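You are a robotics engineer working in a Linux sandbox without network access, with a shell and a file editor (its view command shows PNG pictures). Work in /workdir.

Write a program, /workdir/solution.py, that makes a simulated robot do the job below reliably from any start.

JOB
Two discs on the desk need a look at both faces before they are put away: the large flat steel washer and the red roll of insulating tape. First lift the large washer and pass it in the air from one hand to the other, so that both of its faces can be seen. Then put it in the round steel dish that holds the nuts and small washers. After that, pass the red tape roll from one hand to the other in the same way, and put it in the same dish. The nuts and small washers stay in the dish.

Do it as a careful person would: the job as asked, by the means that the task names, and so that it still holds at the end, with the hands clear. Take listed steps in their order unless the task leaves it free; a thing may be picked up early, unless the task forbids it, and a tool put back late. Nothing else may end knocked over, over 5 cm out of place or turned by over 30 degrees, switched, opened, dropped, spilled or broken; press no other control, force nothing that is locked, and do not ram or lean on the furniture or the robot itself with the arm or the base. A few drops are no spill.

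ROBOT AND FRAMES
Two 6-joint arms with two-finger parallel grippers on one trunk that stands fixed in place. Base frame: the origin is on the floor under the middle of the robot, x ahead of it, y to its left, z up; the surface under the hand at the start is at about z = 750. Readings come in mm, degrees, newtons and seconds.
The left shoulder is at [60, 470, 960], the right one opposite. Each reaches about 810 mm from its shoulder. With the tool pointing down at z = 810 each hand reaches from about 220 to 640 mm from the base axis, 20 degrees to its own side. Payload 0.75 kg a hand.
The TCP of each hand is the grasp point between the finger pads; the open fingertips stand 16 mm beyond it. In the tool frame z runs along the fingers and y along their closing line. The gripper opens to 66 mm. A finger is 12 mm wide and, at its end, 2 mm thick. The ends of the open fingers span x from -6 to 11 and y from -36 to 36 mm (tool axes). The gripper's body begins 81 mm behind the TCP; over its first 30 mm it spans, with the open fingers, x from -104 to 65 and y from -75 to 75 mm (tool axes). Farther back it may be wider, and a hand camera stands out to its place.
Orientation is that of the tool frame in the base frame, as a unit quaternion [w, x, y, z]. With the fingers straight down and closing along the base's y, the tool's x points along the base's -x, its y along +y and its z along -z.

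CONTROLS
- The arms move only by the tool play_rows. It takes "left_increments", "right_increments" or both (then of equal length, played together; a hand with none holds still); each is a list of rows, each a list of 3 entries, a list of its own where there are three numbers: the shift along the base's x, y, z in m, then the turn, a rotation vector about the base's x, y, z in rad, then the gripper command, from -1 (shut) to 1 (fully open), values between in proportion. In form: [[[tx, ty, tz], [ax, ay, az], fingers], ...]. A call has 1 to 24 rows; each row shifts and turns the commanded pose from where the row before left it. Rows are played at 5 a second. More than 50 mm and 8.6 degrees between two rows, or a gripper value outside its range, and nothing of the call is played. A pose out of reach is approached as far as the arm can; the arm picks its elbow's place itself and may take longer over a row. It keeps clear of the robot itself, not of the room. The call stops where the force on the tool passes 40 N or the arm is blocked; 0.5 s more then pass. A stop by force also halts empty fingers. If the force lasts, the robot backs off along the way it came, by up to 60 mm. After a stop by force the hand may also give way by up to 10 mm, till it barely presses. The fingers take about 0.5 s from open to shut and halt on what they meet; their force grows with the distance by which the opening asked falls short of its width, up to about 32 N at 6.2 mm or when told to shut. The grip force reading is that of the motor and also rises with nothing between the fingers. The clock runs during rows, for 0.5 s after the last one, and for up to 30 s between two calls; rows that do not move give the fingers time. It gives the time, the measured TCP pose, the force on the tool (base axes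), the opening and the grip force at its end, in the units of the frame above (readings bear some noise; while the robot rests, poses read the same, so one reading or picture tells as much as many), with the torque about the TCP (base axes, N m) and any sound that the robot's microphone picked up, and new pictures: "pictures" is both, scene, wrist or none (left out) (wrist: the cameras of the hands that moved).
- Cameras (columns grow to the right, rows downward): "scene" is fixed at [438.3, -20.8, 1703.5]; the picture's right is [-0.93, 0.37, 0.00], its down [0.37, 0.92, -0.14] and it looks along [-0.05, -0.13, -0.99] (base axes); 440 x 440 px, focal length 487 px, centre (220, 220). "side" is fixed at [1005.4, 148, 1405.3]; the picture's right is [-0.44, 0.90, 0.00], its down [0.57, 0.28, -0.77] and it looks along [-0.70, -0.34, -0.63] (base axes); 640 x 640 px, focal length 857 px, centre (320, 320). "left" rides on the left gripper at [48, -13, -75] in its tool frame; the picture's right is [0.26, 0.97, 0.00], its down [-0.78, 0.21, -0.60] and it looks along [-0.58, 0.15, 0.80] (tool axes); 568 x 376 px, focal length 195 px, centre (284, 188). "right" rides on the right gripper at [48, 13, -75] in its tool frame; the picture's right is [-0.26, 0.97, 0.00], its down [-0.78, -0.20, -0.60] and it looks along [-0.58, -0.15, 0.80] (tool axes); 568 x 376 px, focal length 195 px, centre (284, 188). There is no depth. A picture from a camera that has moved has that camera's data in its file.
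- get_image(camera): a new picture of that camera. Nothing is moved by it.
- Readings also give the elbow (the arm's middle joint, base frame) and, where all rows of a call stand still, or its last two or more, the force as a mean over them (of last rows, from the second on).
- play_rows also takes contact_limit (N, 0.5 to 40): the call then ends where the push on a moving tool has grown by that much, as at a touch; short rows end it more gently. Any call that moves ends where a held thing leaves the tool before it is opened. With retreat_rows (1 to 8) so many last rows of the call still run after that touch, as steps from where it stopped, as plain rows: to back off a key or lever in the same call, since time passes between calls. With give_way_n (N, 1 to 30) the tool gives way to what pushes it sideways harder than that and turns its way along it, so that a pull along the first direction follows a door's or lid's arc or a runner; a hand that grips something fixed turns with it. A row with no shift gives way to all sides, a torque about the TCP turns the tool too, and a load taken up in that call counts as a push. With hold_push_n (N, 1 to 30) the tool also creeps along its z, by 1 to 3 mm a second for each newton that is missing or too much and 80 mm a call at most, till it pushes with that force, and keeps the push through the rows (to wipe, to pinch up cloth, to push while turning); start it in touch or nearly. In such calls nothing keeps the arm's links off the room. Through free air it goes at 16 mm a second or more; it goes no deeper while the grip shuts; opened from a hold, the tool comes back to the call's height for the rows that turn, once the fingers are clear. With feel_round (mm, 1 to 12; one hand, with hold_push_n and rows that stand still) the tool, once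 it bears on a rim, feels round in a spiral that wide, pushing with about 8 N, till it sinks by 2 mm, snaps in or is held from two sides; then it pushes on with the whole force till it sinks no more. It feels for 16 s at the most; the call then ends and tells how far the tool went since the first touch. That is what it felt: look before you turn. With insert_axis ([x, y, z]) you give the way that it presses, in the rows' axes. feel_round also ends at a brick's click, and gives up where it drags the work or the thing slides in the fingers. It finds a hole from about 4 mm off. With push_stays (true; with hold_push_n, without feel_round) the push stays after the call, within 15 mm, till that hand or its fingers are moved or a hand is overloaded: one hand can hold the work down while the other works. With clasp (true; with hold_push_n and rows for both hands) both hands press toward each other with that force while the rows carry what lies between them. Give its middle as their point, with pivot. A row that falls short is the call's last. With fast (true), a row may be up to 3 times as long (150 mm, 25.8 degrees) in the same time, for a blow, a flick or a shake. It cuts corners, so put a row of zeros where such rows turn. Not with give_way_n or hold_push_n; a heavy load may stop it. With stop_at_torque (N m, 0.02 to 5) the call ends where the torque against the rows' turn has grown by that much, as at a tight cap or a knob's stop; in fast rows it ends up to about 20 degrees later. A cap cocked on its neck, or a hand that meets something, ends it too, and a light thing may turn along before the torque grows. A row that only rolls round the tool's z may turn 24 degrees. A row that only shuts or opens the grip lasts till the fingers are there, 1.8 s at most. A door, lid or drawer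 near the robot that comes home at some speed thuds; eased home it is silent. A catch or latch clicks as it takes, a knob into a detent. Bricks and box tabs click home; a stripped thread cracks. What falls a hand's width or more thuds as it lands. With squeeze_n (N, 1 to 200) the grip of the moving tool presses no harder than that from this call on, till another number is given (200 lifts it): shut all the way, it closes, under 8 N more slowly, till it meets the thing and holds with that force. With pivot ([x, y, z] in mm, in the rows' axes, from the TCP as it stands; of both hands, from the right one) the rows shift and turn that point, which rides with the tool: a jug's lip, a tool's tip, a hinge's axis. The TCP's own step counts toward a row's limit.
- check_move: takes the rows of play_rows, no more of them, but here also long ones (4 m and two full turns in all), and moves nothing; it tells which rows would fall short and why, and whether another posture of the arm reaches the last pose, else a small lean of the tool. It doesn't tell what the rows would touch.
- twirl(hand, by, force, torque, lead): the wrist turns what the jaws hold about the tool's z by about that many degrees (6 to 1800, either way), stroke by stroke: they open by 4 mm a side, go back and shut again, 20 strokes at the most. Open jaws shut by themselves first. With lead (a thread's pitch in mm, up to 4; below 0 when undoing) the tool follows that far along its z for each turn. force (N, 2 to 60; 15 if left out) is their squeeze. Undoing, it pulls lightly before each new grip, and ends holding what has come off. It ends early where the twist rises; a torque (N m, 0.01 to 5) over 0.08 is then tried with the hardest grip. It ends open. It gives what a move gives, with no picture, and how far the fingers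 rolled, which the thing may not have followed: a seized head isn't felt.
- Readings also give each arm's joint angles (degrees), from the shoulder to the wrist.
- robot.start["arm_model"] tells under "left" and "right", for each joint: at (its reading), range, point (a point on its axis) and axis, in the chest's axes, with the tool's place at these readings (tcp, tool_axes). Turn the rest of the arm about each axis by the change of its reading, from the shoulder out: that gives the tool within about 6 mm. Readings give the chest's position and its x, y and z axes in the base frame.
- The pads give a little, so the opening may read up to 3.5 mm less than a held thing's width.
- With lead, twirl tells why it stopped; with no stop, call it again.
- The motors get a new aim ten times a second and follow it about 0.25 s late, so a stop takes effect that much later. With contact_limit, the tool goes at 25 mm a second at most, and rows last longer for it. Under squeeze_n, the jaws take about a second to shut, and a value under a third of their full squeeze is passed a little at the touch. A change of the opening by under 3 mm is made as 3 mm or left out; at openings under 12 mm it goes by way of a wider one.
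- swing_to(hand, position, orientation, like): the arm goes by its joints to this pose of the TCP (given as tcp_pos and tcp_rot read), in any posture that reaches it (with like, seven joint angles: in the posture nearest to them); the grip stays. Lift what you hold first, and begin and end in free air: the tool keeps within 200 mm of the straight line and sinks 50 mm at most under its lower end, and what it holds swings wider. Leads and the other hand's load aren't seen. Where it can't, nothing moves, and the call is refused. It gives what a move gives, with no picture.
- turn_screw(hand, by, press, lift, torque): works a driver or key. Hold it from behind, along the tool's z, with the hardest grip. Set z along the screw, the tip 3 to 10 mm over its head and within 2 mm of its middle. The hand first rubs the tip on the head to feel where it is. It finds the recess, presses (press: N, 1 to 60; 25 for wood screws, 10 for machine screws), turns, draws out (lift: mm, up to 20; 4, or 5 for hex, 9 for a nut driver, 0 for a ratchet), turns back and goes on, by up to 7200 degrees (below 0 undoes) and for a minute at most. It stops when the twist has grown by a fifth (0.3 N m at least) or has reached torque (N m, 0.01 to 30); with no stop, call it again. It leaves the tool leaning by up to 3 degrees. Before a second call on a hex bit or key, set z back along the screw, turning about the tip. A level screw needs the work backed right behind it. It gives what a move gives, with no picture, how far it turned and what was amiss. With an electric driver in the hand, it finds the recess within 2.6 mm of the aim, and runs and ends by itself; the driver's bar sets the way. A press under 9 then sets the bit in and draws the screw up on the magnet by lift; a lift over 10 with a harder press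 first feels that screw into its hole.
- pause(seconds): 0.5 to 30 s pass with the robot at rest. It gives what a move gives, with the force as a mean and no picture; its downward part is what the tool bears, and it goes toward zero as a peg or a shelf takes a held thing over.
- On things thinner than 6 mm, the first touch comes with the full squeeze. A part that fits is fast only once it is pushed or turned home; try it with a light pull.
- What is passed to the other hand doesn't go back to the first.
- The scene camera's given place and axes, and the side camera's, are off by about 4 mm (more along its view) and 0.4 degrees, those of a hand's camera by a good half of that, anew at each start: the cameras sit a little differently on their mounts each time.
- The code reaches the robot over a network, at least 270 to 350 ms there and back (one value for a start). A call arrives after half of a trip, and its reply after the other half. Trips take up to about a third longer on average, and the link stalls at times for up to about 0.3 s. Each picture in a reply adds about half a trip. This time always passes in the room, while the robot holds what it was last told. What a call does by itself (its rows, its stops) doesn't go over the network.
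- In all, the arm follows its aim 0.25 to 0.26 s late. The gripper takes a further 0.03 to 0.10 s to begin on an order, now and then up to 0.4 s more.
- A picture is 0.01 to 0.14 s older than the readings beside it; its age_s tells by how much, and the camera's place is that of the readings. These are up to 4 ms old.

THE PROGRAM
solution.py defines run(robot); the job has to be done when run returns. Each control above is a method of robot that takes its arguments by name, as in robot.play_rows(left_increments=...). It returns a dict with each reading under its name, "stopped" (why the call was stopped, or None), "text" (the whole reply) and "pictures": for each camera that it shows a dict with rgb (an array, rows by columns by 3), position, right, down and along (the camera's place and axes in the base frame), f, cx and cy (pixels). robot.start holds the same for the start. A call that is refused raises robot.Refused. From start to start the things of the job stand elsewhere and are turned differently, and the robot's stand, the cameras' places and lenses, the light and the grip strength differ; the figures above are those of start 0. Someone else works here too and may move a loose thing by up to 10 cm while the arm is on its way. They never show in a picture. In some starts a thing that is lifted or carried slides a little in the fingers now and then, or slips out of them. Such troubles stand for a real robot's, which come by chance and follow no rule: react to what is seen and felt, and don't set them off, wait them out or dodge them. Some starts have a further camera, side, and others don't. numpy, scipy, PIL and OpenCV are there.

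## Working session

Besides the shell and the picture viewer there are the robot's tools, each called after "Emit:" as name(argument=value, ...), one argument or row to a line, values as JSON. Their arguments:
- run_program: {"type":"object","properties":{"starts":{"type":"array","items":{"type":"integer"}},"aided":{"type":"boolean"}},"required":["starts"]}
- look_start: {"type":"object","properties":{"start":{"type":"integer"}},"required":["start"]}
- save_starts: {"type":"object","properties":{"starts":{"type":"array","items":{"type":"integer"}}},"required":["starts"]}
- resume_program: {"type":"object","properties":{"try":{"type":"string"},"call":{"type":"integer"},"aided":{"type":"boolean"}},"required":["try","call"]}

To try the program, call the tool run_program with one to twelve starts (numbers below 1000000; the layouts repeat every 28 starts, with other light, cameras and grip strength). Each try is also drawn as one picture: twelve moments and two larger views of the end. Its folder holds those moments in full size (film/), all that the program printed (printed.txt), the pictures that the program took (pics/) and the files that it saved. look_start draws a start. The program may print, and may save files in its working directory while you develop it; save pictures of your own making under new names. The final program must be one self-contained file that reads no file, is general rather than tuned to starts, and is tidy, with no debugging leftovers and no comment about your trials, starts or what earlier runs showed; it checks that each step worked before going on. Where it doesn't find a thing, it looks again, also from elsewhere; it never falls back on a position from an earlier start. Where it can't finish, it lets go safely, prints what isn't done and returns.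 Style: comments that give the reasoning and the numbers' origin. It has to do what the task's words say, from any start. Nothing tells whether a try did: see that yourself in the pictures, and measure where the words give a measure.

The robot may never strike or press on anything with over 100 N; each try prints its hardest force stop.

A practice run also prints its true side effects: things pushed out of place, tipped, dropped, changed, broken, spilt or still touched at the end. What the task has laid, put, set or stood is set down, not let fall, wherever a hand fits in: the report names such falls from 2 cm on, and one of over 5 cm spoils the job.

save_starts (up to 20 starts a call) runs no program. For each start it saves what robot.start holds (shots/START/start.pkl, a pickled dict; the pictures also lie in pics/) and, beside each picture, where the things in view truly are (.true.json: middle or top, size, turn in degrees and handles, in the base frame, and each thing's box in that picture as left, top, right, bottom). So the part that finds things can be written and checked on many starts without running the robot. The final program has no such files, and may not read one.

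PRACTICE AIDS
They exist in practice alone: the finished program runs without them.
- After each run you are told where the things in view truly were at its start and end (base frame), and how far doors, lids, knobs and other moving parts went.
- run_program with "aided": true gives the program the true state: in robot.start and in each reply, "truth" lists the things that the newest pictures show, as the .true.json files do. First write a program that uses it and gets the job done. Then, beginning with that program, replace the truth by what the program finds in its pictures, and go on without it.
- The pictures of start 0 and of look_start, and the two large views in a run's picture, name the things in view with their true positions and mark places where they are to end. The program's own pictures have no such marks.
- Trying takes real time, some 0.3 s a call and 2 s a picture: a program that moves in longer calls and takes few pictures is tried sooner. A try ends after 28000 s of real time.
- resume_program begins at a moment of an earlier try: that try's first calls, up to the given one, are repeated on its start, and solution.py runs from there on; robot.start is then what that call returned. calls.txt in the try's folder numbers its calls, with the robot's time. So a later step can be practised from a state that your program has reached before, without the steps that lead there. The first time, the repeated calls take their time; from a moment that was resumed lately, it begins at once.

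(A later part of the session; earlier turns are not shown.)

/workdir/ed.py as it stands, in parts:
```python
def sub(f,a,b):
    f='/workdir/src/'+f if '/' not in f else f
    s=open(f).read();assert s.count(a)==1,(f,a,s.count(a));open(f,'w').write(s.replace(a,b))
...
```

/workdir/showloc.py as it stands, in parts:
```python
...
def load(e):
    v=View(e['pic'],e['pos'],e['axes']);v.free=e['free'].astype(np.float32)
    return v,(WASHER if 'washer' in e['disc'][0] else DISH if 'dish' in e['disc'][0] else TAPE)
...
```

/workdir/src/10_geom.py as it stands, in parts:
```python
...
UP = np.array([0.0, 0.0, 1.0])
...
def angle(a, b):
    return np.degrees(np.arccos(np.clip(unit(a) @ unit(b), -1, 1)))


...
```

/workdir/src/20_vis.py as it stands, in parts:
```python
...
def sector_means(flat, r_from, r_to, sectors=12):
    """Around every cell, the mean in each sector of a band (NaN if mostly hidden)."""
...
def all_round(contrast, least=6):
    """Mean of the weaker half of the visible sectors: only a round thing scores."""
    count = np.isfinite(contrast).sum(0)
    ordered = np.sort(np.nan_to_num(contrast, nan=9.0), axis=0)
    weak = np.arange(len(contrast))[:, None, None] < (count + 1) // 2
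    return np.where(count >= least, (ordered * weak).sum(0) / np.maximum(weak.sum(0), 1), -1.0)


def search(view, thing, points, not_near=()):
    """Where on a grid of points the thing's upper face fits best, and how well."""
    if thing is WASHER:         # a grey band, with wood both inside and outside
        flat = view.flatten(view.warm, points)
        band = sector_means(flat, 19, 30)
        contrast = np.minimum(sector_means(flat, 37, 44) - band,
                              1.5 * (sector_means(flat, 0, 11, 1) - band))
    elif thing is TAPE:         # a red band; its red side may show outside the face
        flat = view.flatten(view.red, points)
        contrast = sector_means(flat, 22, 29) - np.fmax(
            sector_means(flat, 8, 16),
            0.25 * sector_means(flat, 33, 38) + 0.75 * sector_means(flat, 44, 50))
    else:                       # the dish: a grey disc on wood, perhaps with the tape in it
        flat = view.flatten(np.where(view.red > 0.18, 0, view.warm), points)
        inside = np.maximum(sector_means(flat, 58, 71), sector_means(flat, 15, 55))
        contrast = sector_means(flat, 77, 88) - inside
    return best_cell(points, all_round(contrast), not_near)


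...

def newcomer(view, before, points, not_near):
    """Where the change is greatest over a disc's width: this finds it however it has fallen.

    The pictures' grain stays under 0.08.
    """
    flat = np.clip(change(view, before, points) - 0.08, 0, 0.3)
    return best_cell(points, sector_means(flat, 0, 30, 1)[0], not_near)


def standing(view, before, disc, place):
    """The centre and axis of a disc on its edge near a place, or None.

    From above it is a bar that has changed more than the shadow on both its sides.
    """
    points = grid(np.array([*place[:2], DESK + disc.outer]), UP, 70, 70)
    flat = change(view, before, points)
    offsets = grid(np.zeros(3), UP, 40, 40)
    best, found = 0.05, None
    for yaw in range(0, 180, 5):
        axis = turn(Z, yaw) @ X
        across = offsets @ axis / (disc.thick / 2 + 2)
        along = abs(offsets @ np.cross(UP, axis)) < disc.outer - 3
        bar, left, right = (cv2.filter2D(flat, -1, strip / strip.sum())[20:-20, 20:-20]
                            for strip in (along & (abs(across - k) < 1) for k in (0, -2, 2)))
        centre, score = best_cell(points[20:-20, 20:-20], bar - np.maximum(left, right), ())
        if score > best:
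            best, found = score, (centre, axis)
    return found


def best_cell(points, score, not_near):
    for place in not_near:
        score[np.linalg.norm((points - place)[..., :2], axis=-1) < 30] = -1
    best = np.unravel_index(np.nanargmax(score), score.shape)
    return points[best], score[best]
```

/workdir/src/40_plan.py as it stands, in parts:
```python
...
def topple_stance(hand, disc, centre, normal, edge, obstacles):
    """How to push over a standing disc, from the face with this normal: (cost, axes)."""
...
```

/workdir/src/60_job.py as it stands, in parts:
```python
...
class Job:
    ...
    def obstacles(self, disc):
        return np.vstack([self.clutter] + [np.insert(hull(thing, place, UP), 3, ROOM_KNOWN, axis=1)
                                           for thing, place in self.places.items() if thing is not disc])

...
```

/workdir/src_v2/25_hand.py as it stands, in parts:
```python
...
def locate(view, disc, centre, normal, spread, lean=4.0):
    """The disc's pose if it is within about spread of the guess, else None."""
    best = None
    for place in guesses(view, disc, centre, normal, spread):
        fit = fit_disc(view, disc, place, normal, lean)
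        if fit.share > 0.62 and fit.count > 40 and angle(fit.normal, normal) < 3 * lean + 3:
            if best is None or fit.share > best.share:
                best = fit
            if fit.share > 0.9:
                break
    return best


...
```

```bash
cd /workdir && cat src/50_skills.py
```

```text
# --------------------------------------------------------------------- skills
CARRY = DESK + 145.0    # fingertips this high pass over all that stands on the desk
# Pushes on the desk, in N: firm to take the washer, light to slide along. With the
# joints' friction on top, both stay under the 40 N that stop a move.
PICK_PUSH, SLIDE_PUSH = 6.0, 3.0
# A disc that falls on its edge rolls away, so it is carried no steeper than this and only
# stood on edge in place. Some tilt is needed to reach the middle at that height.
CARRY_TILT = 30.0
# Over the dish a disc keeps this little above the rim: more than the readings are off
# in height, yet a slip there is a fall of less than 50 mm.
OVER_RIM = 14.0
# The fingers and the held disc hide over half of the rim. These places, short of the disc's
# spot and toward its side of the hand, leave the most of it in the picture.
RIM_VIEWS = ((15, 0), (15, 45), (30, -15), (-5, 30))
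LEAST_BITE = CHAMFER + 1.2      # fingers that are less deep would wedge the washer out


class Sight:
    """A thing's face, as one hand's camera finds it again and again on the way there.

    The tool truly points some degrees off its readings. The normal is kept as the
    readings have it, so that the tool can be squared to the thing. Where the thing is
    known to be level, that also tells the error, and the centre is corrected for it.
    """

    def __init__(self, arm, thing, centre, normal=None):
        self.arm, self.thing, self.centre = arm, thing, np.array(centre, float)
        self.level = normal is None
        self.normal = UP if self.level else normal
        self.seen = False

    def true(self, axes):
        return least_turn(self.normal, UP) @ axes if self.level else axes

    def local(self):
        """Centre and normal in the tool frame."""
        position, axes = self.arm.pose
        return self.true(axes).T @ (self.centre - position), axes.T @ self.normal

    def look(self, view=None):
        view = view or self.arm.view()
        centre, normal = self.local()
        # At first the errors of one arm count, or of both where the other holds the thing.
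        spread, lean = (12, 2.5) if self.seen else (25, 4.0) if self.level else (55, 5.0)
        fit = locate(view, self.thing, centre, normal, spread, lean)
        if fit is None and self.level:      # someone may have moved it, by up to 100 mm
            place = search(view, self.thing, grid(centre, normal, 170, 170))[0]
            fit = locate(view, self.thing, place, normal, 20)
        elif fit is None:
            fit = locate(view, self.thing, centre, normal, 40, 10.0)
        if fit is None:
            raise NotSeen(f"the {self.arm.hand} hand's camera doesn't find the {self.thing.name}")
        position, axes = self.arm.pose
        before = self.centre
        self.normal = unit(axes @ fit.normal + self.seen * self.normal)
        self.centre = position + self.true(axes) @ fit.centre
        # The way and the hand's turn were chosen for the old place.
        if self.level and np.linalg.norm((self.centre - before)[:2]) > (25 if self.seen else 40):
            raise Trouble(f"the {self.thing.name} is not where it was")
        self.seen = True

    def pose_for(self, axes, point, normal):
        """The pose, near these axes, in which the face has this centre and normal in the
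        tool frame."""
        axes = least_turn(axes @ normal, self.normal) @ axes
        return self.centre - self.true(axes) @ point, axes


def depth_in(centre, normal):
    """How far the fingertips' middle is past a face that is given in the tool frame."""
    return (centre - TIP) @ normal / -normal[2]


def bite(centre, normal):
    """The same for the fingertips' deeper corner."""
    return depth_in(centre, normal) + np.ptp(TIP_CORNERS_X) / 2 * abs(normal[0] / normal[2])


def leaned(sight, axes, point):
    """Upright axes, leaned enough to reach a pose at a thing on the desk."""
    position, squared = sight.pose_for(axes, point, axes.T @ UP)
    return axes @ LEANS[min(lean_for(sight.arm.hand, position + squared @ TIP, squared), MOST_LEAN)]


def straddle(sight, side, depth, posture, push=0.0):
    """Bring the open fingers down on both sides of a disc's wall, looking on the way.

    posture() gives the tool's axes, and the face's normal in the tool frame. With a
    push, the fingers go on from that depth till they bear on the desk.
    """
    arm, disc = sight.arm, sight.thing

    def go(to, step, look=True):
        axes, normal = posture()
        arm.move(*sight.pose_for(axes, grip_point(disc, side, to), normal), step, look)

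    def off_line():
        centre, normal = sight.local()
        return abs(centre - grip_point(disc, side, depth_in(centre, normal)))[:2].max()

    go(-40, 30)
    sight.look()
    for _ in range(5):
        go(-11, 12)
        sight.look()
        if off_line() < 4.5:    # half of the room that the fingers have
            break
    else:
        raise Trouble(f"the {arm.hand} hand doesn't get in line with the {disc.name}")
    for _ in range(2):      # the soft arm may stop some mm short
        go(depth, 8, look=not push)
        if push:
            arm.press(push)
        sight.look()
        if off_line() > 9:
            break
        if bite(*sight.local()) >= max(depth / 2, LEAST_BITE):
            return
    raise Trouble(f"the {arm.hand} hand's fingers didn't get round the {disc.name}'s wall")


def straddle_on_desk(sight, stance, push):
    """The washer is so thin that the fingers have to bear on the desk to span it."""
    disc = sight.thing

    def posture():
        axes = leaned(sight, stance.axes, grip_point(disc, stance.side, 0))
        return axes, axes.T @ UP

    if disc is WASHER:
        straddle(sight, stance.side, disc.thick - 1, posture, push)
    else:
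        straddle(sight, stance.side, disc.thick - 5, posture)


def hover(arm, disc, centre, stance):
    """Go high over a disc, and find it from there."""
    sight = Sight(arm, disc, centre)
    point = grip_point(disc, stance.side, 0)
    axes = leaned(sight, stance.axes, point)
    position = centre - axes @ point
    position += (CARRY - centre[2]) * (UP - 0.5 * axes[:, 2] * [1, 1, 0])
    arm.opening = OPENING
    arm.travel(position, axes, look=True)
    sight.look()
    return sight


def views_over(arm, place):
    """Two views of a place, from either side of the arm's line and 30 degrees apart."""
    axes = upright(arm.hand, place) @ LEANS[least_lean(arm.hand, place)]
    position = place + (CARRY - place[2]) * (UP - 0.5 * axes[:, 2] * [1, 1, 0])
    arm.opening = FULL_OPENING
    views = []
    for side in (1, -1):
        arm.travel(position + 55 * side * SIDE[arm.hand] * axes[:, 1], axes, look=True)
        views.append(arm.view_in_base())
    return views


def straddle_fallen(arm, disc, fit, axes, side):
    """Come to a disc that lies tilted or on other things, along the fingers' length."""
    sight = Sight(arm, disc, fit.centre, fit.normal)
    normal = axes.T @ fit.normal
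    back = (CARRY - fit.centre[2]) / -axes[2, 2]
    arm.opening = OPENING
    arm.travel(*sight.pose_for(axes, grip_point(disc, side, -back), normal), look=True)
    sight.look()
    straddle(sight, side, FREE_DEPTH[disc], lambda: (axes, normal))
    return sight


def rise(arm, look=False):
    position, axes = arm.pose
    if position[2] < CARRY:
        arm.move(np.array([*position[:2], CARRY + TIP_Z]), axes, look=look)


def withdraw(arm, length, look=False):
    """Draw the open fingers out slowly along their length. Where they point down the way is
    steeper, as the arm is slow to rise and would drag the disc along."""
    back = -arm.pose[1][:, 2]
    arm.shift(length * unit(back + (back[2] > 0.6) * UP), 10, look)


def shut_on(arm, disc):
    arm.fingers(0)
    if not arm.holds(disc):
        width = arm.width
        arm.fingers(OPENING)
        raise Trouble(f"the {arm.hand} hand shut to {width:.0f} mm, not on the {disc.name}'s wall")


def held(arm, disc, expected):
    """How a disc sits in the fingers now; it may have slid since it was last seen."""
    if not arm.holds(disc):
        raise Trouble(f"the {disc.name} is no longer in the {arm.hand} hand")
    view = arm.view()
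    return (locate(view, disc, expected.centre, expected.normal, 8)
            or locate(view, disc, expected.centre, expected.normal, 15, 10.0) or expected)


def lay_down(arm, disc, grip, centre):
    """Lay a held disc on the desk, with its upper face at a place, and let go."""
    axes = upright(arm.hand, centre)
    axes = least_turn(axes @ grip.normal, UP) @ axes
    axes = axes @ LEANS[lean_for(arm.hand, centre + axes @ (TIP - grip.centre), axes)]
    position = centre - axes @ grip.centre
    position[2] += disc.outer * np.linalg.norm(np.cross(axes @ grip.normal, UP))
    arm.travel(np.array([*position[:2], CARRY + TIP_Z]), axes)
    arm.move(position + 25 * UP, axes)      # more than the readings can be off
    arm.press(SLIDE_PUSH, seconds=3.5)
    arm.fingers(OPENING)
    withdraw(arm, 35)
    rise(arm)


def slide(sight, way):
    """Slide a disc over the desk with one finger in its hole; the fingers stay open."""
    arm, disc = sight.arm, sight.thing
    straddle_on_desk(sight, way.stance, SLIDE_PUSH)
    push = {"hold_push_n": SLIDE_PUSH} if disc is WASHER else {}
    ahead = -way.stance.side * way.stance.axes[:, 1]
    while (left := (way.end - sight.centre) @ ahead) > 8:
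        step = min(left + 4, 80.0) * ahead
        position, axes = arm.pose
        axes = axes @ LEANS[lean_for(arm.hand, position + step + axes @ TIP, axes)]
        before = sight.centre
        arm.move(position + step, axes, 12, look=True, **push)
        sight.centre = before + arm.pose[0] - position
        sight.look()
        if (sight.centre - before) @ ahead < np.linalg.norm(step) / 3:
            break                   # the next look at the desk tells how far it has come
    arm.shift(-6 * ahead, 6)        # off the wall, so that the finger doesn't lift it
    withdraw(arm, 35)
    rise(arm)


def topple(arm, disc, centre, normal, axes):
    """Lay a standing disc flat: both fingers push on its wall, 12 mm over its middle.

    The tape tips at 17 degrees, which is 13 mm there; the rest of the push covers the errors.
    """
    sight = Sight(arm, disc, centre + disc.thick / 2 * normal, normal)

    def pose(before_face, height):
        return sight.centre + before_face * normal + height * UP - axes @ TIP, axes

    arm.opening = FULL_OPENING      # for a free view between the fingers
    arm.travel(*pose(80, CARRY - centre[2]), look=True)
    sight.look()
    arm.opening = OPENING
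    arm.move(*pose(35, 12), 20)
    arm.move(*pose(-25, 12), 8)
    rise(arm)


def facing(hand, tilt=90.0):
    """The tool pointing across to the other arm, one finger above the other."""
    return turn(X, tilt * SIDE[hand]) @ DOWN


def tipped(arm, grip, centre, tilt):
    """The pose that has a held disc at a place, tipped by so many degrees from lying flat."""
    axes = facing(arm.hand, tilt)
    axes = least_turn(axes @ grip.normal, -axes[:, 2]) @ axes
    return centre - axes @ grip.centre, axes


def offer(giver, disc, grip, spot):
    """Hold a disc out on edge, so that each hand's camera gets to see one of its faces.

    The fingers point a little upward, so that the ring's weight keeps it on them.
    """
    if angle(giver.pose[1][:, 2], -UP) < 60:
        giver.travel(*tipped(giver, grip, spot - 25 * UP, CARRY_TILT))
    giver.travel(*tipped(giver, grip, spot, 97.0), look=True)
    return held(giver, disc, grip)


def level_out(taker, grip):
    """Turn a disc that was taken on edge back for carrying, where it is."""
    position, axes = taker.pose
    if angle(axes[:, 2], -UP) > 60:
        taker.travel(*tipped(taker, grip, position + axes @ grip.centre - 25 * UP, CARRY_TILT))


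def take(taker, giver, disc, grip, lean):
    """Shut the taker on the free wall of an offered disc, leaning to it by so many degrees."""
    position, axes = giver.pose
    normal = -axes @ grip.normal
    sight = Sight(taker, disc, position + axes @ grip.centre + disc.thick * normal, normal)
    # The hands' y axes are opposed, so the same side gives the taker the other wall.
    side = np.sign(grip.centre[1])
    posture = facing(taker.hand), -LEANS[lean].T @ Z
    taker.opening = OPENING
    taker.travel(*sight.pose_for(posture[0], grip_point(disc, side, -90), posture[1]), look=True)
    sight.look()
    straddle(sight, side, 10 if disc is WASHER else 13, lambda: posture)
    shut_on(taker, disc)
    return Fit(*sight.local(), 0.0, 0)


def put_in_dish(sight, disc, grip, edge, obstacles):
    """Bring a held disc down beside the dish, low over its rim, and set it down inside."""
    arm, side = sight.arm, np.sign(grip.centre[1])

    def spot(short=0.0, aside=0.0):
        """The disc's place over the dish, or so much off it."""
        place, axes = dish_spot(arm.hand, sight.centre, side)
        return place + short * axes[:, 0] + aside * side * axes[:, 1]

    def pose(place, height):
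        """With the lowest of disc and fingertips that far over the rim, as level as the
        reach allows."""
        axes = upright(arm.hand, sight.centre)
        axes = least_turn(axes @ grip.normal, sight.normal) @ axes
        under = grip.centre - disc.thick * grip.normal
        axes = axes @ LEANS[lean_for(arm.hand, place - 15 * UP + axes @ (TIP - under), axes)]
        dip = max(disc.outer * np.linalg.norm(np.cross(axes @ grip.normal, sight.normal)),
                  bite(under, grip.normal))
        return place + (height + dip) * UP - sight.true(axes) @ under, axes

    def sees_dish(offset):
        """Look from that far off the spot, till the hand is truly there."""
        nonlocal grip
        for _ in range(3):
            arm.move(*pose(spot(*offset), OVER_RIM), 15, look=True)
            grip = held(arm, disc, grip)
            view = arm.view()
            view.hide(hull(disc, grip.centre, grip.normal, 2.0))
            try:
                sight.look(view)
            except NotSeen:
                break
            if np.linalg.norm((pose(spot(*offset), OVER_RIM)[0] - arm.pose[0])[:2]) < 15:
                return True
        return False

    gate = dish_gate(arm.pose[0] + arm.pose[1] @ grip.centre, sight.centre, edge, obstacles,
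                     lambda place: pose(place, OVER_RIM))
    position, axes = pose(gate, OVER_RIM)
    arm.travel(np.array([*position[:2], CARRY + TIP_Z]), axes)
    for _ in range(3):
        arm.move(position, axes, 20)
        if abs(arm.pose[0][2] - position[2]) < 4:
            break
    if not any(sees_dish(offset) for offset in RIM_VIEWS):
        raise NotSeen(f"the {arm.hand} hand's camera doesn't find the dish under it")
    arm.move(*pose(spot(), OVER_RIM / 2), 10)
    # Aimed at the floor; the soft arm lets the disc stop on whatever lies there.
    arm.move(*pose(spot(), 2 - DISH_DEPTH), 7)
    if not arm.holds(disc):
        raise Trouble(f"the {disc.name} left the {arm.hand} hand early")
    arm.fingers(disc.outer - disc.hole + 11)
    withdraw(arm, 45, look=True)


def seen_in_dish(sight, disc):
    """Does the hand's camera show the disc lying inside the dish's rim?"""
    view = sight.arm.view()
    sight.look(view)
    rim, normal = sight.local()
    # The nuts hold it some 7 mm off the floor.
    fit = locate(view, disc, rim + (7 + disc.thick - DISH_DEPTH) * normal, normal, 35, 8.0)
    return bool(fit and np.linalg.norm(np.cross(fit.centre - rim, normal)) < DISH.outer - disc.outer
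                and (fit.centre - rim) @ normal < disc.thick)
```

```bash
cd /workdir && cat src/60_job.py; cat hooks.py drop.py p1.py
```

```text
# -------------------------------------------------------------------- the job
SURE, FAINT = 0.11, 0.06    # search scores: a clear find, and the least worth a closer look
ROUNDS = 24                 # of steps for one disc; it takes three or four if all goes well


class Lost(Trouble):
    """No camera shows a thing anywhere on the desk."""


class Job:
    """Each round takes the step that fits what the hands hold, so that after any
    trouble the work goes on from the true state of things."""

    def __init__(self, robot):
        self.rig = Rig(robot)
        self.arms = self.rig.arms
        self.has_side = "side" in robot.start["pictures"]
        self.places = {}        # centres of the upper faces of the things on the desk
        self.empty = []         # things with places where a closer look didn't find them
        self.edge = self.clutter = None
        self.done = []
        self.begin()

    def begin(self):
        self.giver = self.taker = self.grip = None
        self.good_grip = False  # fit to go on with; else the disc is laid down and taken anew
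        self.passed = False     # the taker has had the disc; it never goes back to the giver
        self.released = False   # the disc has been let go inside the dish
        self.flat = True        # the disc is known to lie flat on the desk
        self.dish_known = False
        self.before = None      # the scene camera's first picture, without the disc
        self.missed = []        # walls of the fallen disc at which a grip has failed
        self.slides = 0

    # ---- looking
    def parked(self, arm):
        return np.linalg.norm(arm.pose[0] - parking(arm.hand)) < 30

    def park(self, *arms):
        """Take these hands, or all empty ones, out of the way and out of the cameras' view."""
        arms = arms or [arm for arm in self.arms.values() if arm.opening > 0]
        paths = {arm: arm.arc(parking(arm.hand), DOWN) for arm in arms if not self.parked(arm)}
        if paths:
            self.rig.play(paths)

    def scan(self, view, thing, before=None):
        """Where a view shows the thing lying flat, or else what is new since before."""
        points = grid(np.array([480.0, 0.0, DESK + thing.thick]), UP, 320, 600)
        empty = [place for other, place in self.empty if other is thing]
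        if before is not None:
            return newcomer(view, before, points + 15 * UP, empty)
        return search(view, thing, points, empty)

    def sightings(self, thing):
        """Places and their scores: by the fixed cameras, then by the empty hands' from afar."""
        scene = View(self.rig.picture("scene"))
        place, score = self.scan(scene, thing)
        yield place, 1.3 * score    # from straight above, other things look least like it
        if thing is not DISH and not self.flat and self.before is not None:
            yield self.scan(scene, thing, self.before)
        if self.has_side:
            yield self.scan(View(self.rig.picture("side")), thing)
        for hand, arm in self.arms.items():
            if arm.opening > 0:
                for x, y in ((300, -330), (330, -80), (480, -200)):
                    arm.travel(np.array([x, y * SIDE[hand], 1000.0]), DOWN, look=True)
                    yield self.scan(arm.view_in_base(), thing)
                self.park()

    def find(self, thing):
        place, best = None, FAINT
        for point, score in self.sightings(thing):
            if score > best:
                place, best = point, score
            if best > SURE:
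                break
        self.park()
        # After four places in vain, what is left is only the wood's grain.
        if place is None or (thing is not DISH and len(self.empty) > 3):
            self.empty = []
            raise Lost(f"no camera finds the {thing.name}")
        self.places[thing] = np.array([*place[:2], DESK + thing.thick])

    def survey(self, disc):
        self.park()
        scene = View(self.rig.picture("scene"))
        self.places = {}
        for other in (WASHER, TAPE):
            if other is not disc and other not in self.done:
                point, score = self.scan(scene, other)
                if score > FAINT:
                    self.places[other] = point
        self.find(DISH)
        self.dish_known = True
        self.find(disc)
        if self.edge is None:
            self.edge = desk_edge(scene, min(place[0] for place in self.places.values()))
        if self.before is None:
            self.before = scene.without(hull(disc, self.places[disc], UP, 12.0))
        self.clutter = np.insert(clutter(scene, self.places, self.edge), 3, ROOM_CLUTTER, axis=1)

    def obstacles(self, disc):
        return np.vstack([self.clutter] + [np.insert(hull(thing, place, UP), 3, ROOM_KNOWN, axis=1)
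                                           for thing, place in self.places.items() if thing is not disc])

    def in_dish(self, disc):
        return np.linalg.norm((self.places[disc] - self.places[DISH])[:2]) < 50

    def inspect(self, disc):
        """How the disc lies, as the nearer hand's camera shows it; None if it doesn't."""
        place = self.places[disc]
        arm = self.arms[min(SIDE, key=lambda hand: np.linalg.norm(place - shoulder(hand)))]
        fit = locate_fallen(views_over(arm, place), disc, place)
        # The readings are off by up to 6 degrees and 8 mm; propped on the tape, the washer
        # tilts by 16 degrees or more, and on top of it, it is 19 mm up.
        self.flat = (fit is not None and angle(fit.normal, UP) < 10
                     and fit.centre[2] < DESK + disc.thick + 11 and not self.in_dish(disc))
        self.park()
        return fit

    # ---- the steps
    def fetch(self, disc):
        """Find the disc and lift it, or bring it nearer to that."""
        self.survey(disc)
        if self.released and self.in_dish(disc):
            self.done.append(disc)
            return
        self.released = False
        fit = None if self.flat else self.inspect(disc)
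        if self.flat:
            self.pick(disc)
        elif fit is None:
            self.lay_flat(disc)
        elif self.passed and self.in_dish(disc):
            print(f"The {disc.name} has slipped into the dish; it was not set down.")
            self.done.append(disc)
        else:
            self.retrieve(disc, fit)

    def lifter(self, disc):
        """The arm whose turn it is to lift the disc."""
        return (self.taker if self.passed else self.giver) or self.arms[
            choose_giver(self.places[disc], self.places[DISH])]

    def pick(self, disc):
        """Lift a disc that lies flat, or slide it nearer to the hand that has to lift it."""
        centre, obstacles, arm = self.places[disc], self.obstacles(disc), self.lifter(disc)
        other = self.arms[OTHER[arm.hand]]
        stance = best_stance(arm.hand, disc, centre, obstacles, not self.passed)
        if stance.lean > GOOD_LEAN[disc] and (self.slides < 3 or stance.lean > PICK_LEAN):
            way = best_way(other.hand, disc, centre, obstacles, self.edge + 50)
            after = way and best_stance(arm.hand, disc, way.end, obstacles, not self.passed)
            if way and way.stance.cost < 100 and (
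                    stance.lean > PICK_LEAN or after.lean + after.cost < stance.lean + stance.cost - 8):
                self.slides += 1
                slide(hover(other, disc, centre, way.stance), way)
                return
        if stance.lean > PICK_LEAN:
            raise Lost(f"the {disc.name} can't be brought within the {arm.hand} hand's reach")
        sight = hover(arm, disc, centre, stance)
        straddle_on_desk(sight, stance, PICK_PUSH)
        self.lift(sight)

    def retrieve(self, disc, fit):
        """Lift a disc that has fallen on or against other things."""
        # The scene camera tells best where it lies among the others, the hand's how high.
        among = fit._replace(centre=np.array([*self.places[disc][:2], fit.centre[2]]))
        others = {thing: place for thing, place in self.places.items() if thing is not disc}
        options = []
        for arm in [self.taker] if self.passed else self.arms.values():
            cost, axes, side = free_stance(arm.hand, disc, among, others, self.clutter, self.missed)
            options.append((cost + 15 * (arm is not self.lifter(disc)), arm, axes, side))
        cost, arm, axes, side = min(options, key=lambda option: option[0])
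        if cost > 130 or len(self.missed) > 4:
            raise Lost(f"no hand gets at the {disc.name} as it lies")
        self.missed.append(-side * axes[:, 1])
        self.lift(straddle_fallen(arm, disc, fit, axes, side))
        self.missed = []

    def lay_flat(self, disc):
        """A disc that isn't seen lying may have come to stand on its edge."""
        place = self.places[disc]
        self.empty.append((disc, place))
        found = standing(View(self.rig.picture("scene")), self.before, disc, place)
        if found is None or self.in_dish(disc):
            raise NotSeen(f"a closer look doesn't find the {disc.name}")
        centre, axis = found
        options = [(*topple_stance(hand, disc, centre, normal, self.edge, self.obstacles(disc)), hand, normal)
                   for hand in SIDE for normal in (axis, -axis)]
        cost, axes, hand, normal = min(options, key=lambda option: option[0])
        if cost > 130:
            raise NotSeen(f"no hand gets at what may be the {disc.name}, standing on its edge")
        topple(self.arms[hand], disc, centre, normal, axes)
        self.empty = []

    def lift(self, sight):
        arm, disc = sight.arm, sight.thing
        shut_on(arm, disc)
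        self.flat = False
        if not self.passed:
            self.giver = self.lifter(disc)
            self.taker = self.arms[OTHER[self.giver.hand]]
        self.grip = Fit(*sight.local(), 0.0, 0)
        # A hand that leans back to the disc, or far forward, can't hold it out to the other.
        lean = np.degrees(np.arcsin(-self.grip.normal[0]))
        self.good_grip = arm is self.lifter(disc) and -10 < lean < MOST_LEAN + 2
        arm.shift(30 * UP, 10)
        rise(arm, look=True)
        self.grip = held(arm, disc, self.grip)
        self.good_grip &= bite(self.grip.centre, self.grip.normal) >= LEAST_BITE

    def set_aside(self, arm, disc):
        """Lay the disc on a bare part of the desk, from where it can be taken anew."""
        level_out(arm, self.grip)
        place = free_place({arm.hand, self.lifter(disc).hand}, disc, self.edge, self.obstacles(disc))
        lay_down(arm, disc, self.grip, place)
        self.flat = True

    def pass_on(self, disc):
        dish = self.places[DISH]
        spot = pass_spot(self.places[disc], dish, self.edge, self.obstacles(disc))
        self.grip = offer(self.giver, disc, self.grip, spot)
        # The taker takes half of the lean that the dish will ask for into its grip.
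        lean = min(dish_lean(self.taker.hand, dish) // 2, 18)
        self.grip = take(self.taker, self.giver, disc, self.grip, lean)
        self.passed = True
        self.giver.fingers(OPENING - 3)
        withdraw(self.giver, 70)
        self.park()

    def stow(self, disc):
        arm = self.taker
        self.grip = held(arm, disc, self.grip)
        level_out(arm, self.grip)
        if not self.dish_known:
            self.park(*self.arms.values())
            self.find(DISH)
        self.dish_known = False     # should this step fail, the dish is looked for anew
        sight = Sight(arm, DISH, self.places[DISH])
        put_in_dish(sight, disc, self.grip, self.edge, self.obstacles(disc))
        self.released = True
        seen = seen_in_dish(sight, disc)
        rise(arm)
        if seen:
            self.done.append(disc)

    def back_off(self):
        """After trouble: empty hands open and draw back, a full one rises."""
        for arm in self.arms.values():
            if arm.opening == 0 and not any(arm.holds(disc) for disc in (WASHER, TAPE)):
                arm.opening = OPENING
            if arm.opening > 0 and not self.parked(arm):
                arm.fingers(arm.opening)
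                withdraw(arm, 60)
        for arm in self.arms.values():
            rise(arm)
        self.park()

    def holder(self, disc):
        return next((arm for arm in self.arms.values() if arm.holds(disc)), None)

    def put_away(self, disc):
        self.begin()
        trouble, losses = False, 0
        for _ in range(ROUNDS):
            try:
                if trouble:
                    self.back_off()
                    trouble = self.flat = False
                if not self.holder(disc):
                    self.fetch(disc)
                elif not self.good_grip:
                    self.set_aside(self.holder(disc), disc)
                elif self.passed:
                    self.stow(disc)
                else:
                    self.pass_on(disc)
            except Trouble as what:
                print(f"With the {disc.name}: {what}.")
                trouble, losses = True, losses + isinstance(what, Lost)
            if disc in self.done or losses == 2:
                break
        return disc in self.done

    def let_go(self, disc):
        """Lay down a disc that is still held, and clear the hands."""
        self.back_off()
        if self.holder(disc):
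            self.set_aside(self.holder(disc), disc)


def run(robot):
    job = Job(robot)
    failed = next((disc for disc in (WASHER, TAPE) if not job.put_away(disc)), None)
    for _ in range(3):
        try:
            if failed:
                job.let_go(failed)
            job.park()
            break
        except Trouble as what:
            print(f"While clearing the hands: {what}.")
    for disc in (WASHER, TAPE):
        print(f"The {disc.name} " + ("was passed and lies in the dish." if disc in job.done
                                     else "is NOT put away."))

# ---- development hooks
import pickle as _pk, os as _os, time as _tm
np.set_printoptions(precision=1,suppress=True,linewidth=250)
_F=open('dbg.txt','w'); _LOC=[]
def dbg(*a): print(*a,file=_F,flush=True)
def _wrapmove(name):
    f=getattr(Arm,name)
    def g(s,p,R,*a,**k):
        try: f(s,p,R,*a,**k)
        finally: dbg('  '+name[:2],s.hand[0],'t%.0f'%s.rig.reply['time_s'],p,'err',s.pose[0]-p,np.degrees(rotvec(s.pose[1]@R.T)),'F',np.round(s.rig.reply[s.hand+'_force']).astype(int),'w',s.width,'q',np.delete(s.rig.reply[s.hand+'_joint angles'],2).round().astype(int),'tilt %.0f'%angle(s.pose[1][:,2],-Z))
    setattr(Arm,name,g)
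_wrapmove('move');_wrapmove('travel')
_fg=Arm.fingers
def _fingers(s,o,*a,**k):
    p=s.pose[0]
    try: _fg(s,o,*a,**k)
    finally: dbg('  fingers',s.hand[0],o,'->',s.width,'gf',s.rig.reply[s.hand+'_gripper_force'],'moved',s.pose[0]-p,'F',s.rig.reply[s.hand+'_force'])
Arm.fingers=_fingers
_pr=Arm.press
def _press(s,f,**k):
    p=s.pose[0]
    try: _pr(s,f,**k)
    finally: dbg('  press',s.hand[0],f,'moved',s.pose[0]-p,'F',s.rig.reply[s.hand+'_force'])
Arm.press=_press
_vi=View.__init__
def _init(s,pic,*a,**k): _vi(s,pic,*a,**k); s.pic=pic
View.__init__=_init
_lo=locate
def locate(v,disc,c,n,*a,**k):
    f=_lo(v,disc,c,n,*a,**k)
    _LOC.append(dict(pic=v.pic,pos=v.position,axes=v.axes,free=v.free>.5,disc=tuple(disc),c=c,n=n,a=a,k=k,fit=f and tuple(f)))
    dbg('  loc',len(_LOC)-1,disc.name[-6:],'guess',c,np.degrees(n)[:2],'fit',*((f.centre,np.degrees(f.normal)[:2],round(f.share,2),f.count) if f else (None,)))
    return f
_se=search
def search(v,th,*a,**k):
    r=_se(v,th,*a,**k);dbg('  search',th.name[-6:],v.rgb.shape[0],r[0],round(float(r[1]),3));return r
_sl=Sight.look
def _look(s,*a,**k):
    _sl(s,*a,**k);dbg('    at',s.centre,np.degrees(s.normal)[:2])
Sight.look=_look
def _wrapstep(name):
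    f=getattr(Job,name)
    def g(s,*a,**k):
        dbg('==',name,*[x.name for x in a if isinstance(x,Disc)],'t%.0f'%s.rig.reply['time_s'])
        try: return f(s,*a,**k)
        except Trouble as e: dbg('!! TROUBLE',e,'|',s.rig.reply['text'][:0]);raise
    setattr(Job,name,g)
for _n in('fetch','pass_on','stow','back_off','let_go'): _wrapstep(_n)
def _wrapfn(name):
    f=globals()[name]
    def g(*a,**k):
        r=f(*a,**k)
        st=getattr(r,'stance',r)
        if r is not None: dbg('  plan',name,a[0],'yaw %.0f'%np.degrees(np.arctan2(-st.axes[1,0],-st.axes[0,0])),'side',st.side,'cost %.0f'%st.cost,getattr(r,'end',''))
        return r
    globals()[name]=g
_wrapfn('best_stance');_wrapfn('best_way')
_sid=seen_in_dish
def seen_in_dish(*a):
    r=_sid(*a);dbg('== indish',r);return r
_ld=lay_down
def lay_down(*a):
    dbg('== lay_down');return _ld(*a)
_run=run
def run(robot):
    t=_tm.time()
    try: _run(robot)
    finally: _pk.dump(_LOC,open('loc.pkl','wb'));dbg('real %.0f'%(_tm.time()-t))
_lf=locate_fallen
def locate_fallen(views,disc,place):
    global locate
    keep=locate;locate=_lo;t=_tm.time()
    try: f=_lf(views,disc,place)
    finally: locate=keep
    for v in views: _LOC.append(dict(pic=v.pic,pos=v.position,axes=v.axes,free=v.free>.5,disc=tuple(disc),c=place,n=UP,a=(),k={},fit=f and tuple(f)))
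    dbg('== fallen',len(_LOC)-2,place,'->',*((f.centre,np.degrees(f.normal)[:2],'tilt %.0f'%angle(f.normal,UP),round(f.share,2)) if f else (None,)),'%.0fs'%(_tm.time()-t))
    return f
_nc=newcomer
def newcomer(*a):
    r=_nc(*a);dbg('  newcomer',r[0],round(float(r[1]),3));return r
_fs=free_stance
def free_stance(h,d,f,*a):
    r=_fs(h,d,f,*a);A=r[1];dbg('== stance',h[0],'cost %.0f'%r[0],'side',r[2],'z',np.degrees(A[:2,2]),'y',A[:,1]*10,'lean %.0f'%np.degrees(np.arcsin(-(A.T@f.normal)[0])));return r
for _n in('set_aside',): _wrapstep(_n)
_sv=Job.survey
def _survey(s,d):
    try: _sv(s,d)
    finally:
        for t in getattr(s.rig,'truth',[]):
            if t['name']==('large steel washer' if d is WASHER else 'insulating tape') and not s.flat: dbg('== truth',t['centre'],'tilt',t['tilt'],'dish',s.places.get(DISH,np.zeros(2))[:2])
Job.survey=_survey
def _picture(s,c):
    P=s.reply.setdefault('pictures',{})
    if c not in P:
        r=s.robot.get_image(camera=c);P[c]=r['pictures'][c]
        if c=='scene' and r.get('truth'): s.truth=r['truth'] if isinstance(r['truth'],list) else r['truth'].get('things',[])
    return P[c]
Rig.picture=_picture
_sg=standing
def standing(*a):
    r=_sg(*a);dbg('== standing',*( (r[0],r[1]*100) if r else (None,)));return r
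_tp=topple
def topple(arm,disc,c,n,A):
    dbg('== topple',arm.hand,n*100);return _tp(arm,disc,c,n,A)


# ---- practice only: scripted drops
PLAN={}
def _drop(job,disc,where):
    arm=job.holder(disc);g=job.grip;level_out(arm,g);rng=job.rng
    a=rng.uniform(0,2*np.pi);d=np.array([np.cos(a),np.sin(a),0]);dish=job.places[DISH]
    tow=unit((shoulder(arm.hand)-dish)*[1,1,0]);tilt=0
    if where=='edge':
        c=pass_spot(job.places[disc],dish,job.edge,job.obstacles(disc))+[0,60,0];p,A=tipped(arm,g,c,88);arm.travel(p,A)
        T=turn(Z,rng.uniform(0,50));p=c+T@(p-c);A=T@A;p[2]=DESK+90;arm.move(p,A,20);arm.opening=OPENING;dbg('== DROP',where,c)
        try: arm.shift(-50*A[:,2],45)
        finally: raise Trouble('dropped on purpose')
    if where=='dish': c=dish+d*rng.uniform(0,30)+rng.uniform(40,110)*UP
    elif where=='rim': c=dish+turn(Z,rng.uniform(-80,80))@tow*rng.uniform(80,90)+22*UP
    elif where=='tape': c=job.places[TAPE]+d*rng.uniform(33,55)+30*UP
    elif where=='top': c=job.places[TAPE]+d*rng.uniform(5,20)+25*UP
    else: c=pass_spot(job.places[disc],dish,job.edge,job.obstacles(disc))-20*UP;tilt=where
    if tilt: p,A=tipped(arm,g,c,tilt)
    else:
        A=upright(arm.hand,c);A=least_turn(A@g.normal,UP)@A;A=A@LEANS[min(lean_for(arm.hand,c+A@(TIP-g.centre),A),35)];p=c-A@g.centre+disc.thick*UP
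        arm.travel(np.array([*p[:2],CARRY+20]),A)
    arm.travel(p,A);arm.opening=OPENING
    dbg('== DROP',where,c)
    try: arm.shift(-40*A[:,2],30)
    finally: raise Trouble('dropped on purpose')
def _inject(name):
    f=getattr(Job,name)
    def g(s,disc):
        if not hasattr(s,'todo'):
            s.rng=np.random.default_rng(int(s.rig.robot.start['pictures']['scene']['rgb'].sum()));s.todo={k:list(v) for k,v in PLAN.items()}
        q=s.todo.get((name,disc.name[-4:]),[])
        if q:
            w=q.pop(0)
            if w=='stop': raise SystemExit
            _drop(s,disc,w)
        return f(s,disc)
    setattr(Job,name,g)
_inject('pass_on');_inject('stow')
_r0=run
def run(robot):
    try: _r0(robot)
    except SystemExit: pass
PLAN.update({('pass_on','roll'):['edge','edge'],('pass_on','sher'):['edge']})
```

```bash
cd /workdir && ls runs/031_start143 runs/031_start143/* | head -60; cat runs/031_start143/printed.txt; grep -n "tr \|mo " runs/031_start143/dbg.txt | sed -n 14,40p | cut -c1-150
```

```text
runs/031_start143/calls.txt
runs/031_start143/dbg.txt
runs/031_start143/film.png
runs/031_start143/loc.pkl
runs/031_start143/printed.txt
runs/031_start143/solution.py

runs/031_start143:
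calls.txt
dbg.txt
film
film.png
loc.pkl
pics
printed.txt
solution.py

runs/031_start143/film:
00_0s.png
01_17s.png
02_44s.png
03_61s.png
04_74s.png
05_92s.png
06_119s.png
07_141s.png
08_174s.png
09_188s.png
10_234s.png
11_279s.png

runs/031_start143/pics:
000_left.json
000_left.png
000_right.json
000_right.png
000_scene.json
000_scene.png
000_side.json
000_side.png
002_scene.json
002_scene.png
003_side.json
003_side.png
004_left.json
004_left.png
006_left.json
006_left.png
007_left.json
007_left.png
010_left.json
010_left.png
014_left.json
014_left.png
026_scene.json
026_scene.png
027_left.json
027_left.png
029_left.json
029_left.png
With the large washer: dropped on purpose.
With the large washer: the left hand's camera doesn't find the large washer.
With the large washer: the left hand's camera doesn't find the large washer.
With the large washer: the left hand's camera doesn't find the large washer.
With the large washer: no hand gets at the large washer as it lies.
With the large washer: no hand gets at the large washer as it lies.
The large washer is NOT put away.
The red tape roll is NOT put away.
45:  tr l t66 [316.   94.5 911. ] err [-2.2  4.1 -9.1] [0.4 1.1 0.6] F [-9 15 -1] w 65.4 q [ 55  23  88   1  69 -34] tilt 1
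51:  mo l t70 [314.7  97.6 962.2] err [ 1.4 -1.9 -2.7] [ 0.3  0.  -0.3] F [-2  2 -9] w 65.4 q [ 55  21  80   0  80 -35] tilt 1
58:  tr l t80 [ 300.  330. 1000.] err [ 0.8  0.9 -1.3] [0.6 0.5 0.5] F [2 0 7] w 65.4 q [ 30 -14 116   0  78  31] tilt 1
60:  tr l t83 [ 330.   80. 1000.] err [-0.8  0.6 -8.3] [ 0.5 -0.3 -0.2] F [-11  18  -8] w 65.4 q [56 24 70  0 87 55] tilt 1
62:  tr l t86 [ 480.  200. 1000.] err [-2.5 -0.6 -0.2] [-0.1  0.3  0. ] F [-21  13  -7] w 65.4 q [33 29 59  0 92 33] tilt 0
64:  tr r t92 [ 300. -330. 1000.] err [ 2.2 -5.5 -5.9] [-0.9  1.3  0.2] F [ 2 -1  5] w 66.1 q [ 29 -13 117   0  78  29] tilt 2
66:  tr r t95 [ 330.  -80. 1000.] err [ 4.5  3.6 -3.8] [-0.6 -0.3 -0.2] F [-10 -16  -6] w 66.1 q [55 25 67 -1 88 56] tilt 1
68:  tr r t98 [ 480. -200. 1000.] err [-1.4  1.5 -1. ] [0.6 0.2 0. ] F [-18 -10  -6] w 66.1 q [33 29 60  1 91 33] tilt 1
71:  tr l t106 [247.3  -3.6 895. ] err [-1.4  3.8 -8. ] [ 0.5 -0.2 -0. ] F [-7 20  1] w 65.4 q [69 35 72  0 74  6] tilt 1
72:  tr l t108 [344.7  47.6 895. ] err [ 0.2 -1.7 -0.6] [ 0.3  0.5 -0. ] F [-13  18  -2] w 65.4 q [56 35 69  0 76 -6] tilt 1
76:  tr l t124 [316.   94.5 911. ] err [ 5.1  3.3 -8.8] [0.4 0.6 0.5] F [-9 14  0] w 65.4 q [ 55  24  87   0  70 -35] tilt 1
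82:  mo l t128 [321.7  97.1 962.6] err [-1.4 -1.3  0. ] [ 0.2  0.2 -0.5] F [ 0  1 -8] w 65.4 q [ 55  21  79   0  80 -35] tilt 1
89:  tr l t138 [ 300.  330. 1000.] err [ 0.9  1.1 -4.7] [0.5 0.2 0. ] F [3 0 6] w 65.4 q [ 30 -14 117   0  77  30] tilt 1
91:  tr l t141 [ 330.   80. 1000.] err [-0.6 -1.6 -3.6] [ 0.7  0.  -0.2] F [-12  19  -8] w 65.4 q [56 24 68  0 88 56] tilt 1
93:  tr l t144 [ 480.  200. 1000.] err [ 4.7  1.8 -1.8] [-0.1  0.   0.5] F [-23  13  -8] w 65.4 q [32 30 58  0 92 33] tilt 0
95:  tr r t150 [ 300. -330. 1000.] err [ 2.5 -5.1 -5.8] [-0.7  0.9  0.5] F [ 2 -1  5] w 66.1 q [ 29 -13 117   0  77  29] tilt 1
97:  tr r t153 [ 330.  -80. 1000.] err [-1.5  0.5 -4.8] [-0.5 -0.3  0. ] F [ -9 -16  -6] w 66.1 q [56 24 69 -1 87 56] tilt 1
99:  tr r t156 [ 480. -200. 1000.] err [ 0.7  6.  -3.5] [ 0.   0.2 -0.2] F [-18 -11  -6] w 66.1 q [33 30 58  0 92 33] tilt 0
101:  tr l t164 [272.9  11.5 895. ] err [  4.8   3.8 -12. ] [ 0.9  0.  -0.4] F [-8 18  0] w 65.4 q [64 35 72  0 74  5] tilt 1
102:  tr l t166 [367.1  68.5 895. ] err [-4.9 -2.1  1.9] [0.1 0.7 0.3] F [ 6 -7 -4] w 65.4 q [53 34 71  0 75 -6] tilt 1
106:  tr l t179 [316.   94.5 911. ] err [-0.7  7.4 -5.4] [0.4 1.1 0.2] F [-10  14  -1] w 65.4 q [ 55  23  88   1  70 -35] tilt 1
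112:  mo l t184 [316.  100.6 966.3] err [ 0.5 -2.6 -0.5] [ 0.2  0.2 -0.3] F [-2  2 -9] w 65.4 q [ 55  20  80   1  81 -35] tilt 1
119:  tr l t194 [ 300.  330. 1000.] err [ 0.3  2.9 -1.3] [ 0.7 -0.3  0.3] F [2 1 7] w 65.4 q [ 30 -14 117  -1  77  31] tilt 1
121:  tr l t197 [ 330.   80. 1000.] err [ 0.3 -1.9 -4.9] [ 0.6 -0.1  0.2] F [-12  18  -8] w 65.4 q [56 24 68  0 88 56] tilt 1
123:  tr l t200 [ 480.  200. 1000.] err [0.4 0.6 1.3] [ 0.1  0.6 -0.2] F [-12   7  -4] w 65.4 q [33 30 58  0 93 32] tilt 1
125:  tr r t206 [ 300. -330. 1000.] err [ 1.1 -0.2 -2.3] [-0.8  0.8 -0.1] F [ 1 -1  5] w 66.1 q [ 30 -13 116   0  78  30] tilt 1
127:  tr r t209 [ 330.  -80. 1000.] err [-1.2 -0.7 -3. ] [-0.3 -0.3  0.2] F [ -9 -16  -6] w 66.1 q [56 24 69  0 87 55] tilt 0
```

```bash
cd /workdir && cp -r src src_v3 && cat ed.py && python3 - <<'P'
from ed import *
sub('src/20_vis.py','''def search(view, thing, points, not_near=()):
    """Where on a grid of points the thing's upper face fits best, and how well."""''','''def search(view, thing, points, wanted=True):
    """At which wanted point of a grid the thing's upper face fits best, and how well."""''')
sub('src/20_vis.py','return best_cell(points, all_round(contrast), not_near)','return best_cell(points, all_round(contrast), wanted)')
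sub('src/20_vis.py','def newcomer(view, before, points, not_near):','def newcomer(view, before, points, wanted):')
sub('src/20_vis.py','sector_means(flat, 0, 30, 1)[0], not_near)','sector_means(flat, 0, 30, 1)[0], wanted)')
sub('src/20_vis.py','bar - np.maximum(left, right), ())','bar - np.maximum(left, right))')
sub('src/20_vis.py','''def best_cell(points, score, not_near):
    for place in not_near:
        score[np.linalg.norm((points - place)[..., :2], axis=-1) < 30] = -1
''','''def best_cell(points, score, wanted=True):
    score = np.where(wanted, score, -1)
''')
sub('src/60_job.py','''        empty = [place for other, place in self.empty if other is thing]
        if before is not None:
            return newcomer(view, before, points + 15 * UP, empty)
        return search(view, thing, points, empty)
''','''        wanted = points[..., 0] > (self.edge or 0)      # what shows short of the edge is on the floor
        for other, place in self.empty:
            if other is thing:
                wanted &= np.linalg.norm((points - place)[..., :2], axis=-1) > 30
        if before is not None:
            return newcomer(view, before, points + 15 * UP, wanted)
        return search(view, thing, points, wanted)
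''')
sub('src/25_hand.py','''        if fit.share > 0.62 and fit.count > 40 and angle(fit.normal, normal) < 3 * lean + 3:
''','''        near = angle(fit.normal, normal) < 3 * lean + 3 and np.linalg.norm(fit.centre - centre) < 2 * spread + 60
        if fit.share > 0.62 and fit.count > 40 and near:
''')
P
grep -n "not_near" src/*.py; ls shots | wc -l; cat chk4.py | head -40
python3 - <<'P'
# how far have accepted fits been from their guesses, relative to the spread?
import glob,pickle,numpy as np,collections
W=collections.defaultdict(list)
for f in sorted(glob.glob('/workdir/runs/02[5-7]*/loc.pkl')):
    for r in pickle.load(open(f,'rb')):
        if r['fit'] and r['a']: W[r['a'][0]].append(np.linalg.norm(r['fit'][0]-r['c']))
for k,v in sorted(W.items()): print(k,len(v),np.round(np.percentile(v,[50,99,100]),1))
P
```

```text
def sub(f,a,b):
    f='/workdir/src/'+f if '/' not in f else f
    s=open(f).read();assert s.count(a)==1,(f,a,s.count(a));open(f,'w').write(s.replace(a,b))
def between(f,a,b,new):
    f='/workdir/src/'+f;s=open(f).read();i=s.index(a);j=s.index(b,i) if b else len(s);open(f,'w').write(s[:i]+new+s[j:])
43
import sys,glob,pickle
from lay import truth
import numpy as np
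def env(d):
    g={};exec(''.join(open(f).read() for f in sorted(glob.glob(d+'/*.py'))),g);return g
for s in range(28):
  st=pickle.load(open(f'shots/{s}/start.pkl','rb'));T=truth(s);res=[]
  for G in (env('src_v2'),env('src')):
    globals().update({k:v for k,v in G.items() if k[0]!='_'})
    pl={WASHER:T['large steel washer']+[0,0,2],TAPE:T['insulating tape']+[0,0,9.5],DISH:T['steel parts dish']+[0,0,21]};dish=pl[DISH]
    v=View(st['pictures']['scene']);edge=desk_edge(v,min(p[0] for p in pl.values()));cl=clutter(v,pl,edge);o=''
    for d in (WASHER,TAPE):
        ob=np.vstack([np.insert(hull(t,p,UP),3,ROOM_KNOWN,axis=1) for t,p in pl.items() if t is not d and not(t is WASHER)]+[np.insert(cl,3,ROOM_CLUTTER,axis=1)])
        c=pl[d];h=choose_giver(c,dish);o+=' | '+h[0]
        for k in range(6):
            S=best_stance(h,d,c,ob,True)
            if S.lean>GOOD_LEAN[d] and (k<3 or S.lean>PICK_LEAN):
                w=best_way(OTHER[h],d,c,ob,edge+50);A=w and best_stance(h,d,w.end,ob,True)
                if w and w.stance.cost<100 and (S.lean>PICK_LEAN or A.lean+A.cost<S.lean+S.cost-8):
                    o+=' sl%.0f(%.0f)'%(np.linalg.norm(w.end-c),w.stance.cost);c=w.end;continue
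            break
        spot=pass_spot(c,dish,edge,ob)
        o+=' L%d c%.0f y%.0f od%.0f'%(S.lean,S.cost,angle(S.axes[:,0],upright(h,c)[:,0]),over_dish(dish,c,spot))
    res.append(o)
  print(s,res[1],'' if res[0]==res[1] else '   WAS'+res[0])
8 249 [1.2 6.1 8.3]
12 591 [ 1.4 10.1 20.6]
20 3 [2.7 4.3 4.3]
25 155 [ 9.2 24.  25.2]
35 59 [21.3 30.7 31. ]
55 60 [22.6 47.7 47.7]
```

```bash
cd /workdir && python3 - <<'P'
from ed import *
sub('src/25_hand.py','''        near = angle(fit.normal, normal) < 3 * lean + 3 and np.linalg.norm(fit.centre - centre) < 2 * spread + 60
        if fit.share > 0.62 and fit.count > 40 and near:
''','''        if np.linalg.norm(fit.centre - centre) > spread + 60:    # the fit has run away
            continue
        if fit.share > 0.62 and fit.count > 40 and angle(fit.normal, normal) < 3 * lean + 3:
''')
sub('src/60_job.py','''        options = [(*topple_stance(hand, disc, centre, normal, self.edge, self.obstacles(disc)), hand, normal)
''','''        obstacles = self.obstacles(disc)
        options = [(*topple_stance(hand, disc, centre, normal, self.edge, obstacles), hand, normal)
''')
P
bash fin.sh; echo "PLAN.update({('pass_on','roll'):['edge','edge']})" > p1.py; bash mk.sh drop.py p1.py
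```

```text
unused ['_', '__init__', 'run']
undefined set() lines 1629 longest 107
```

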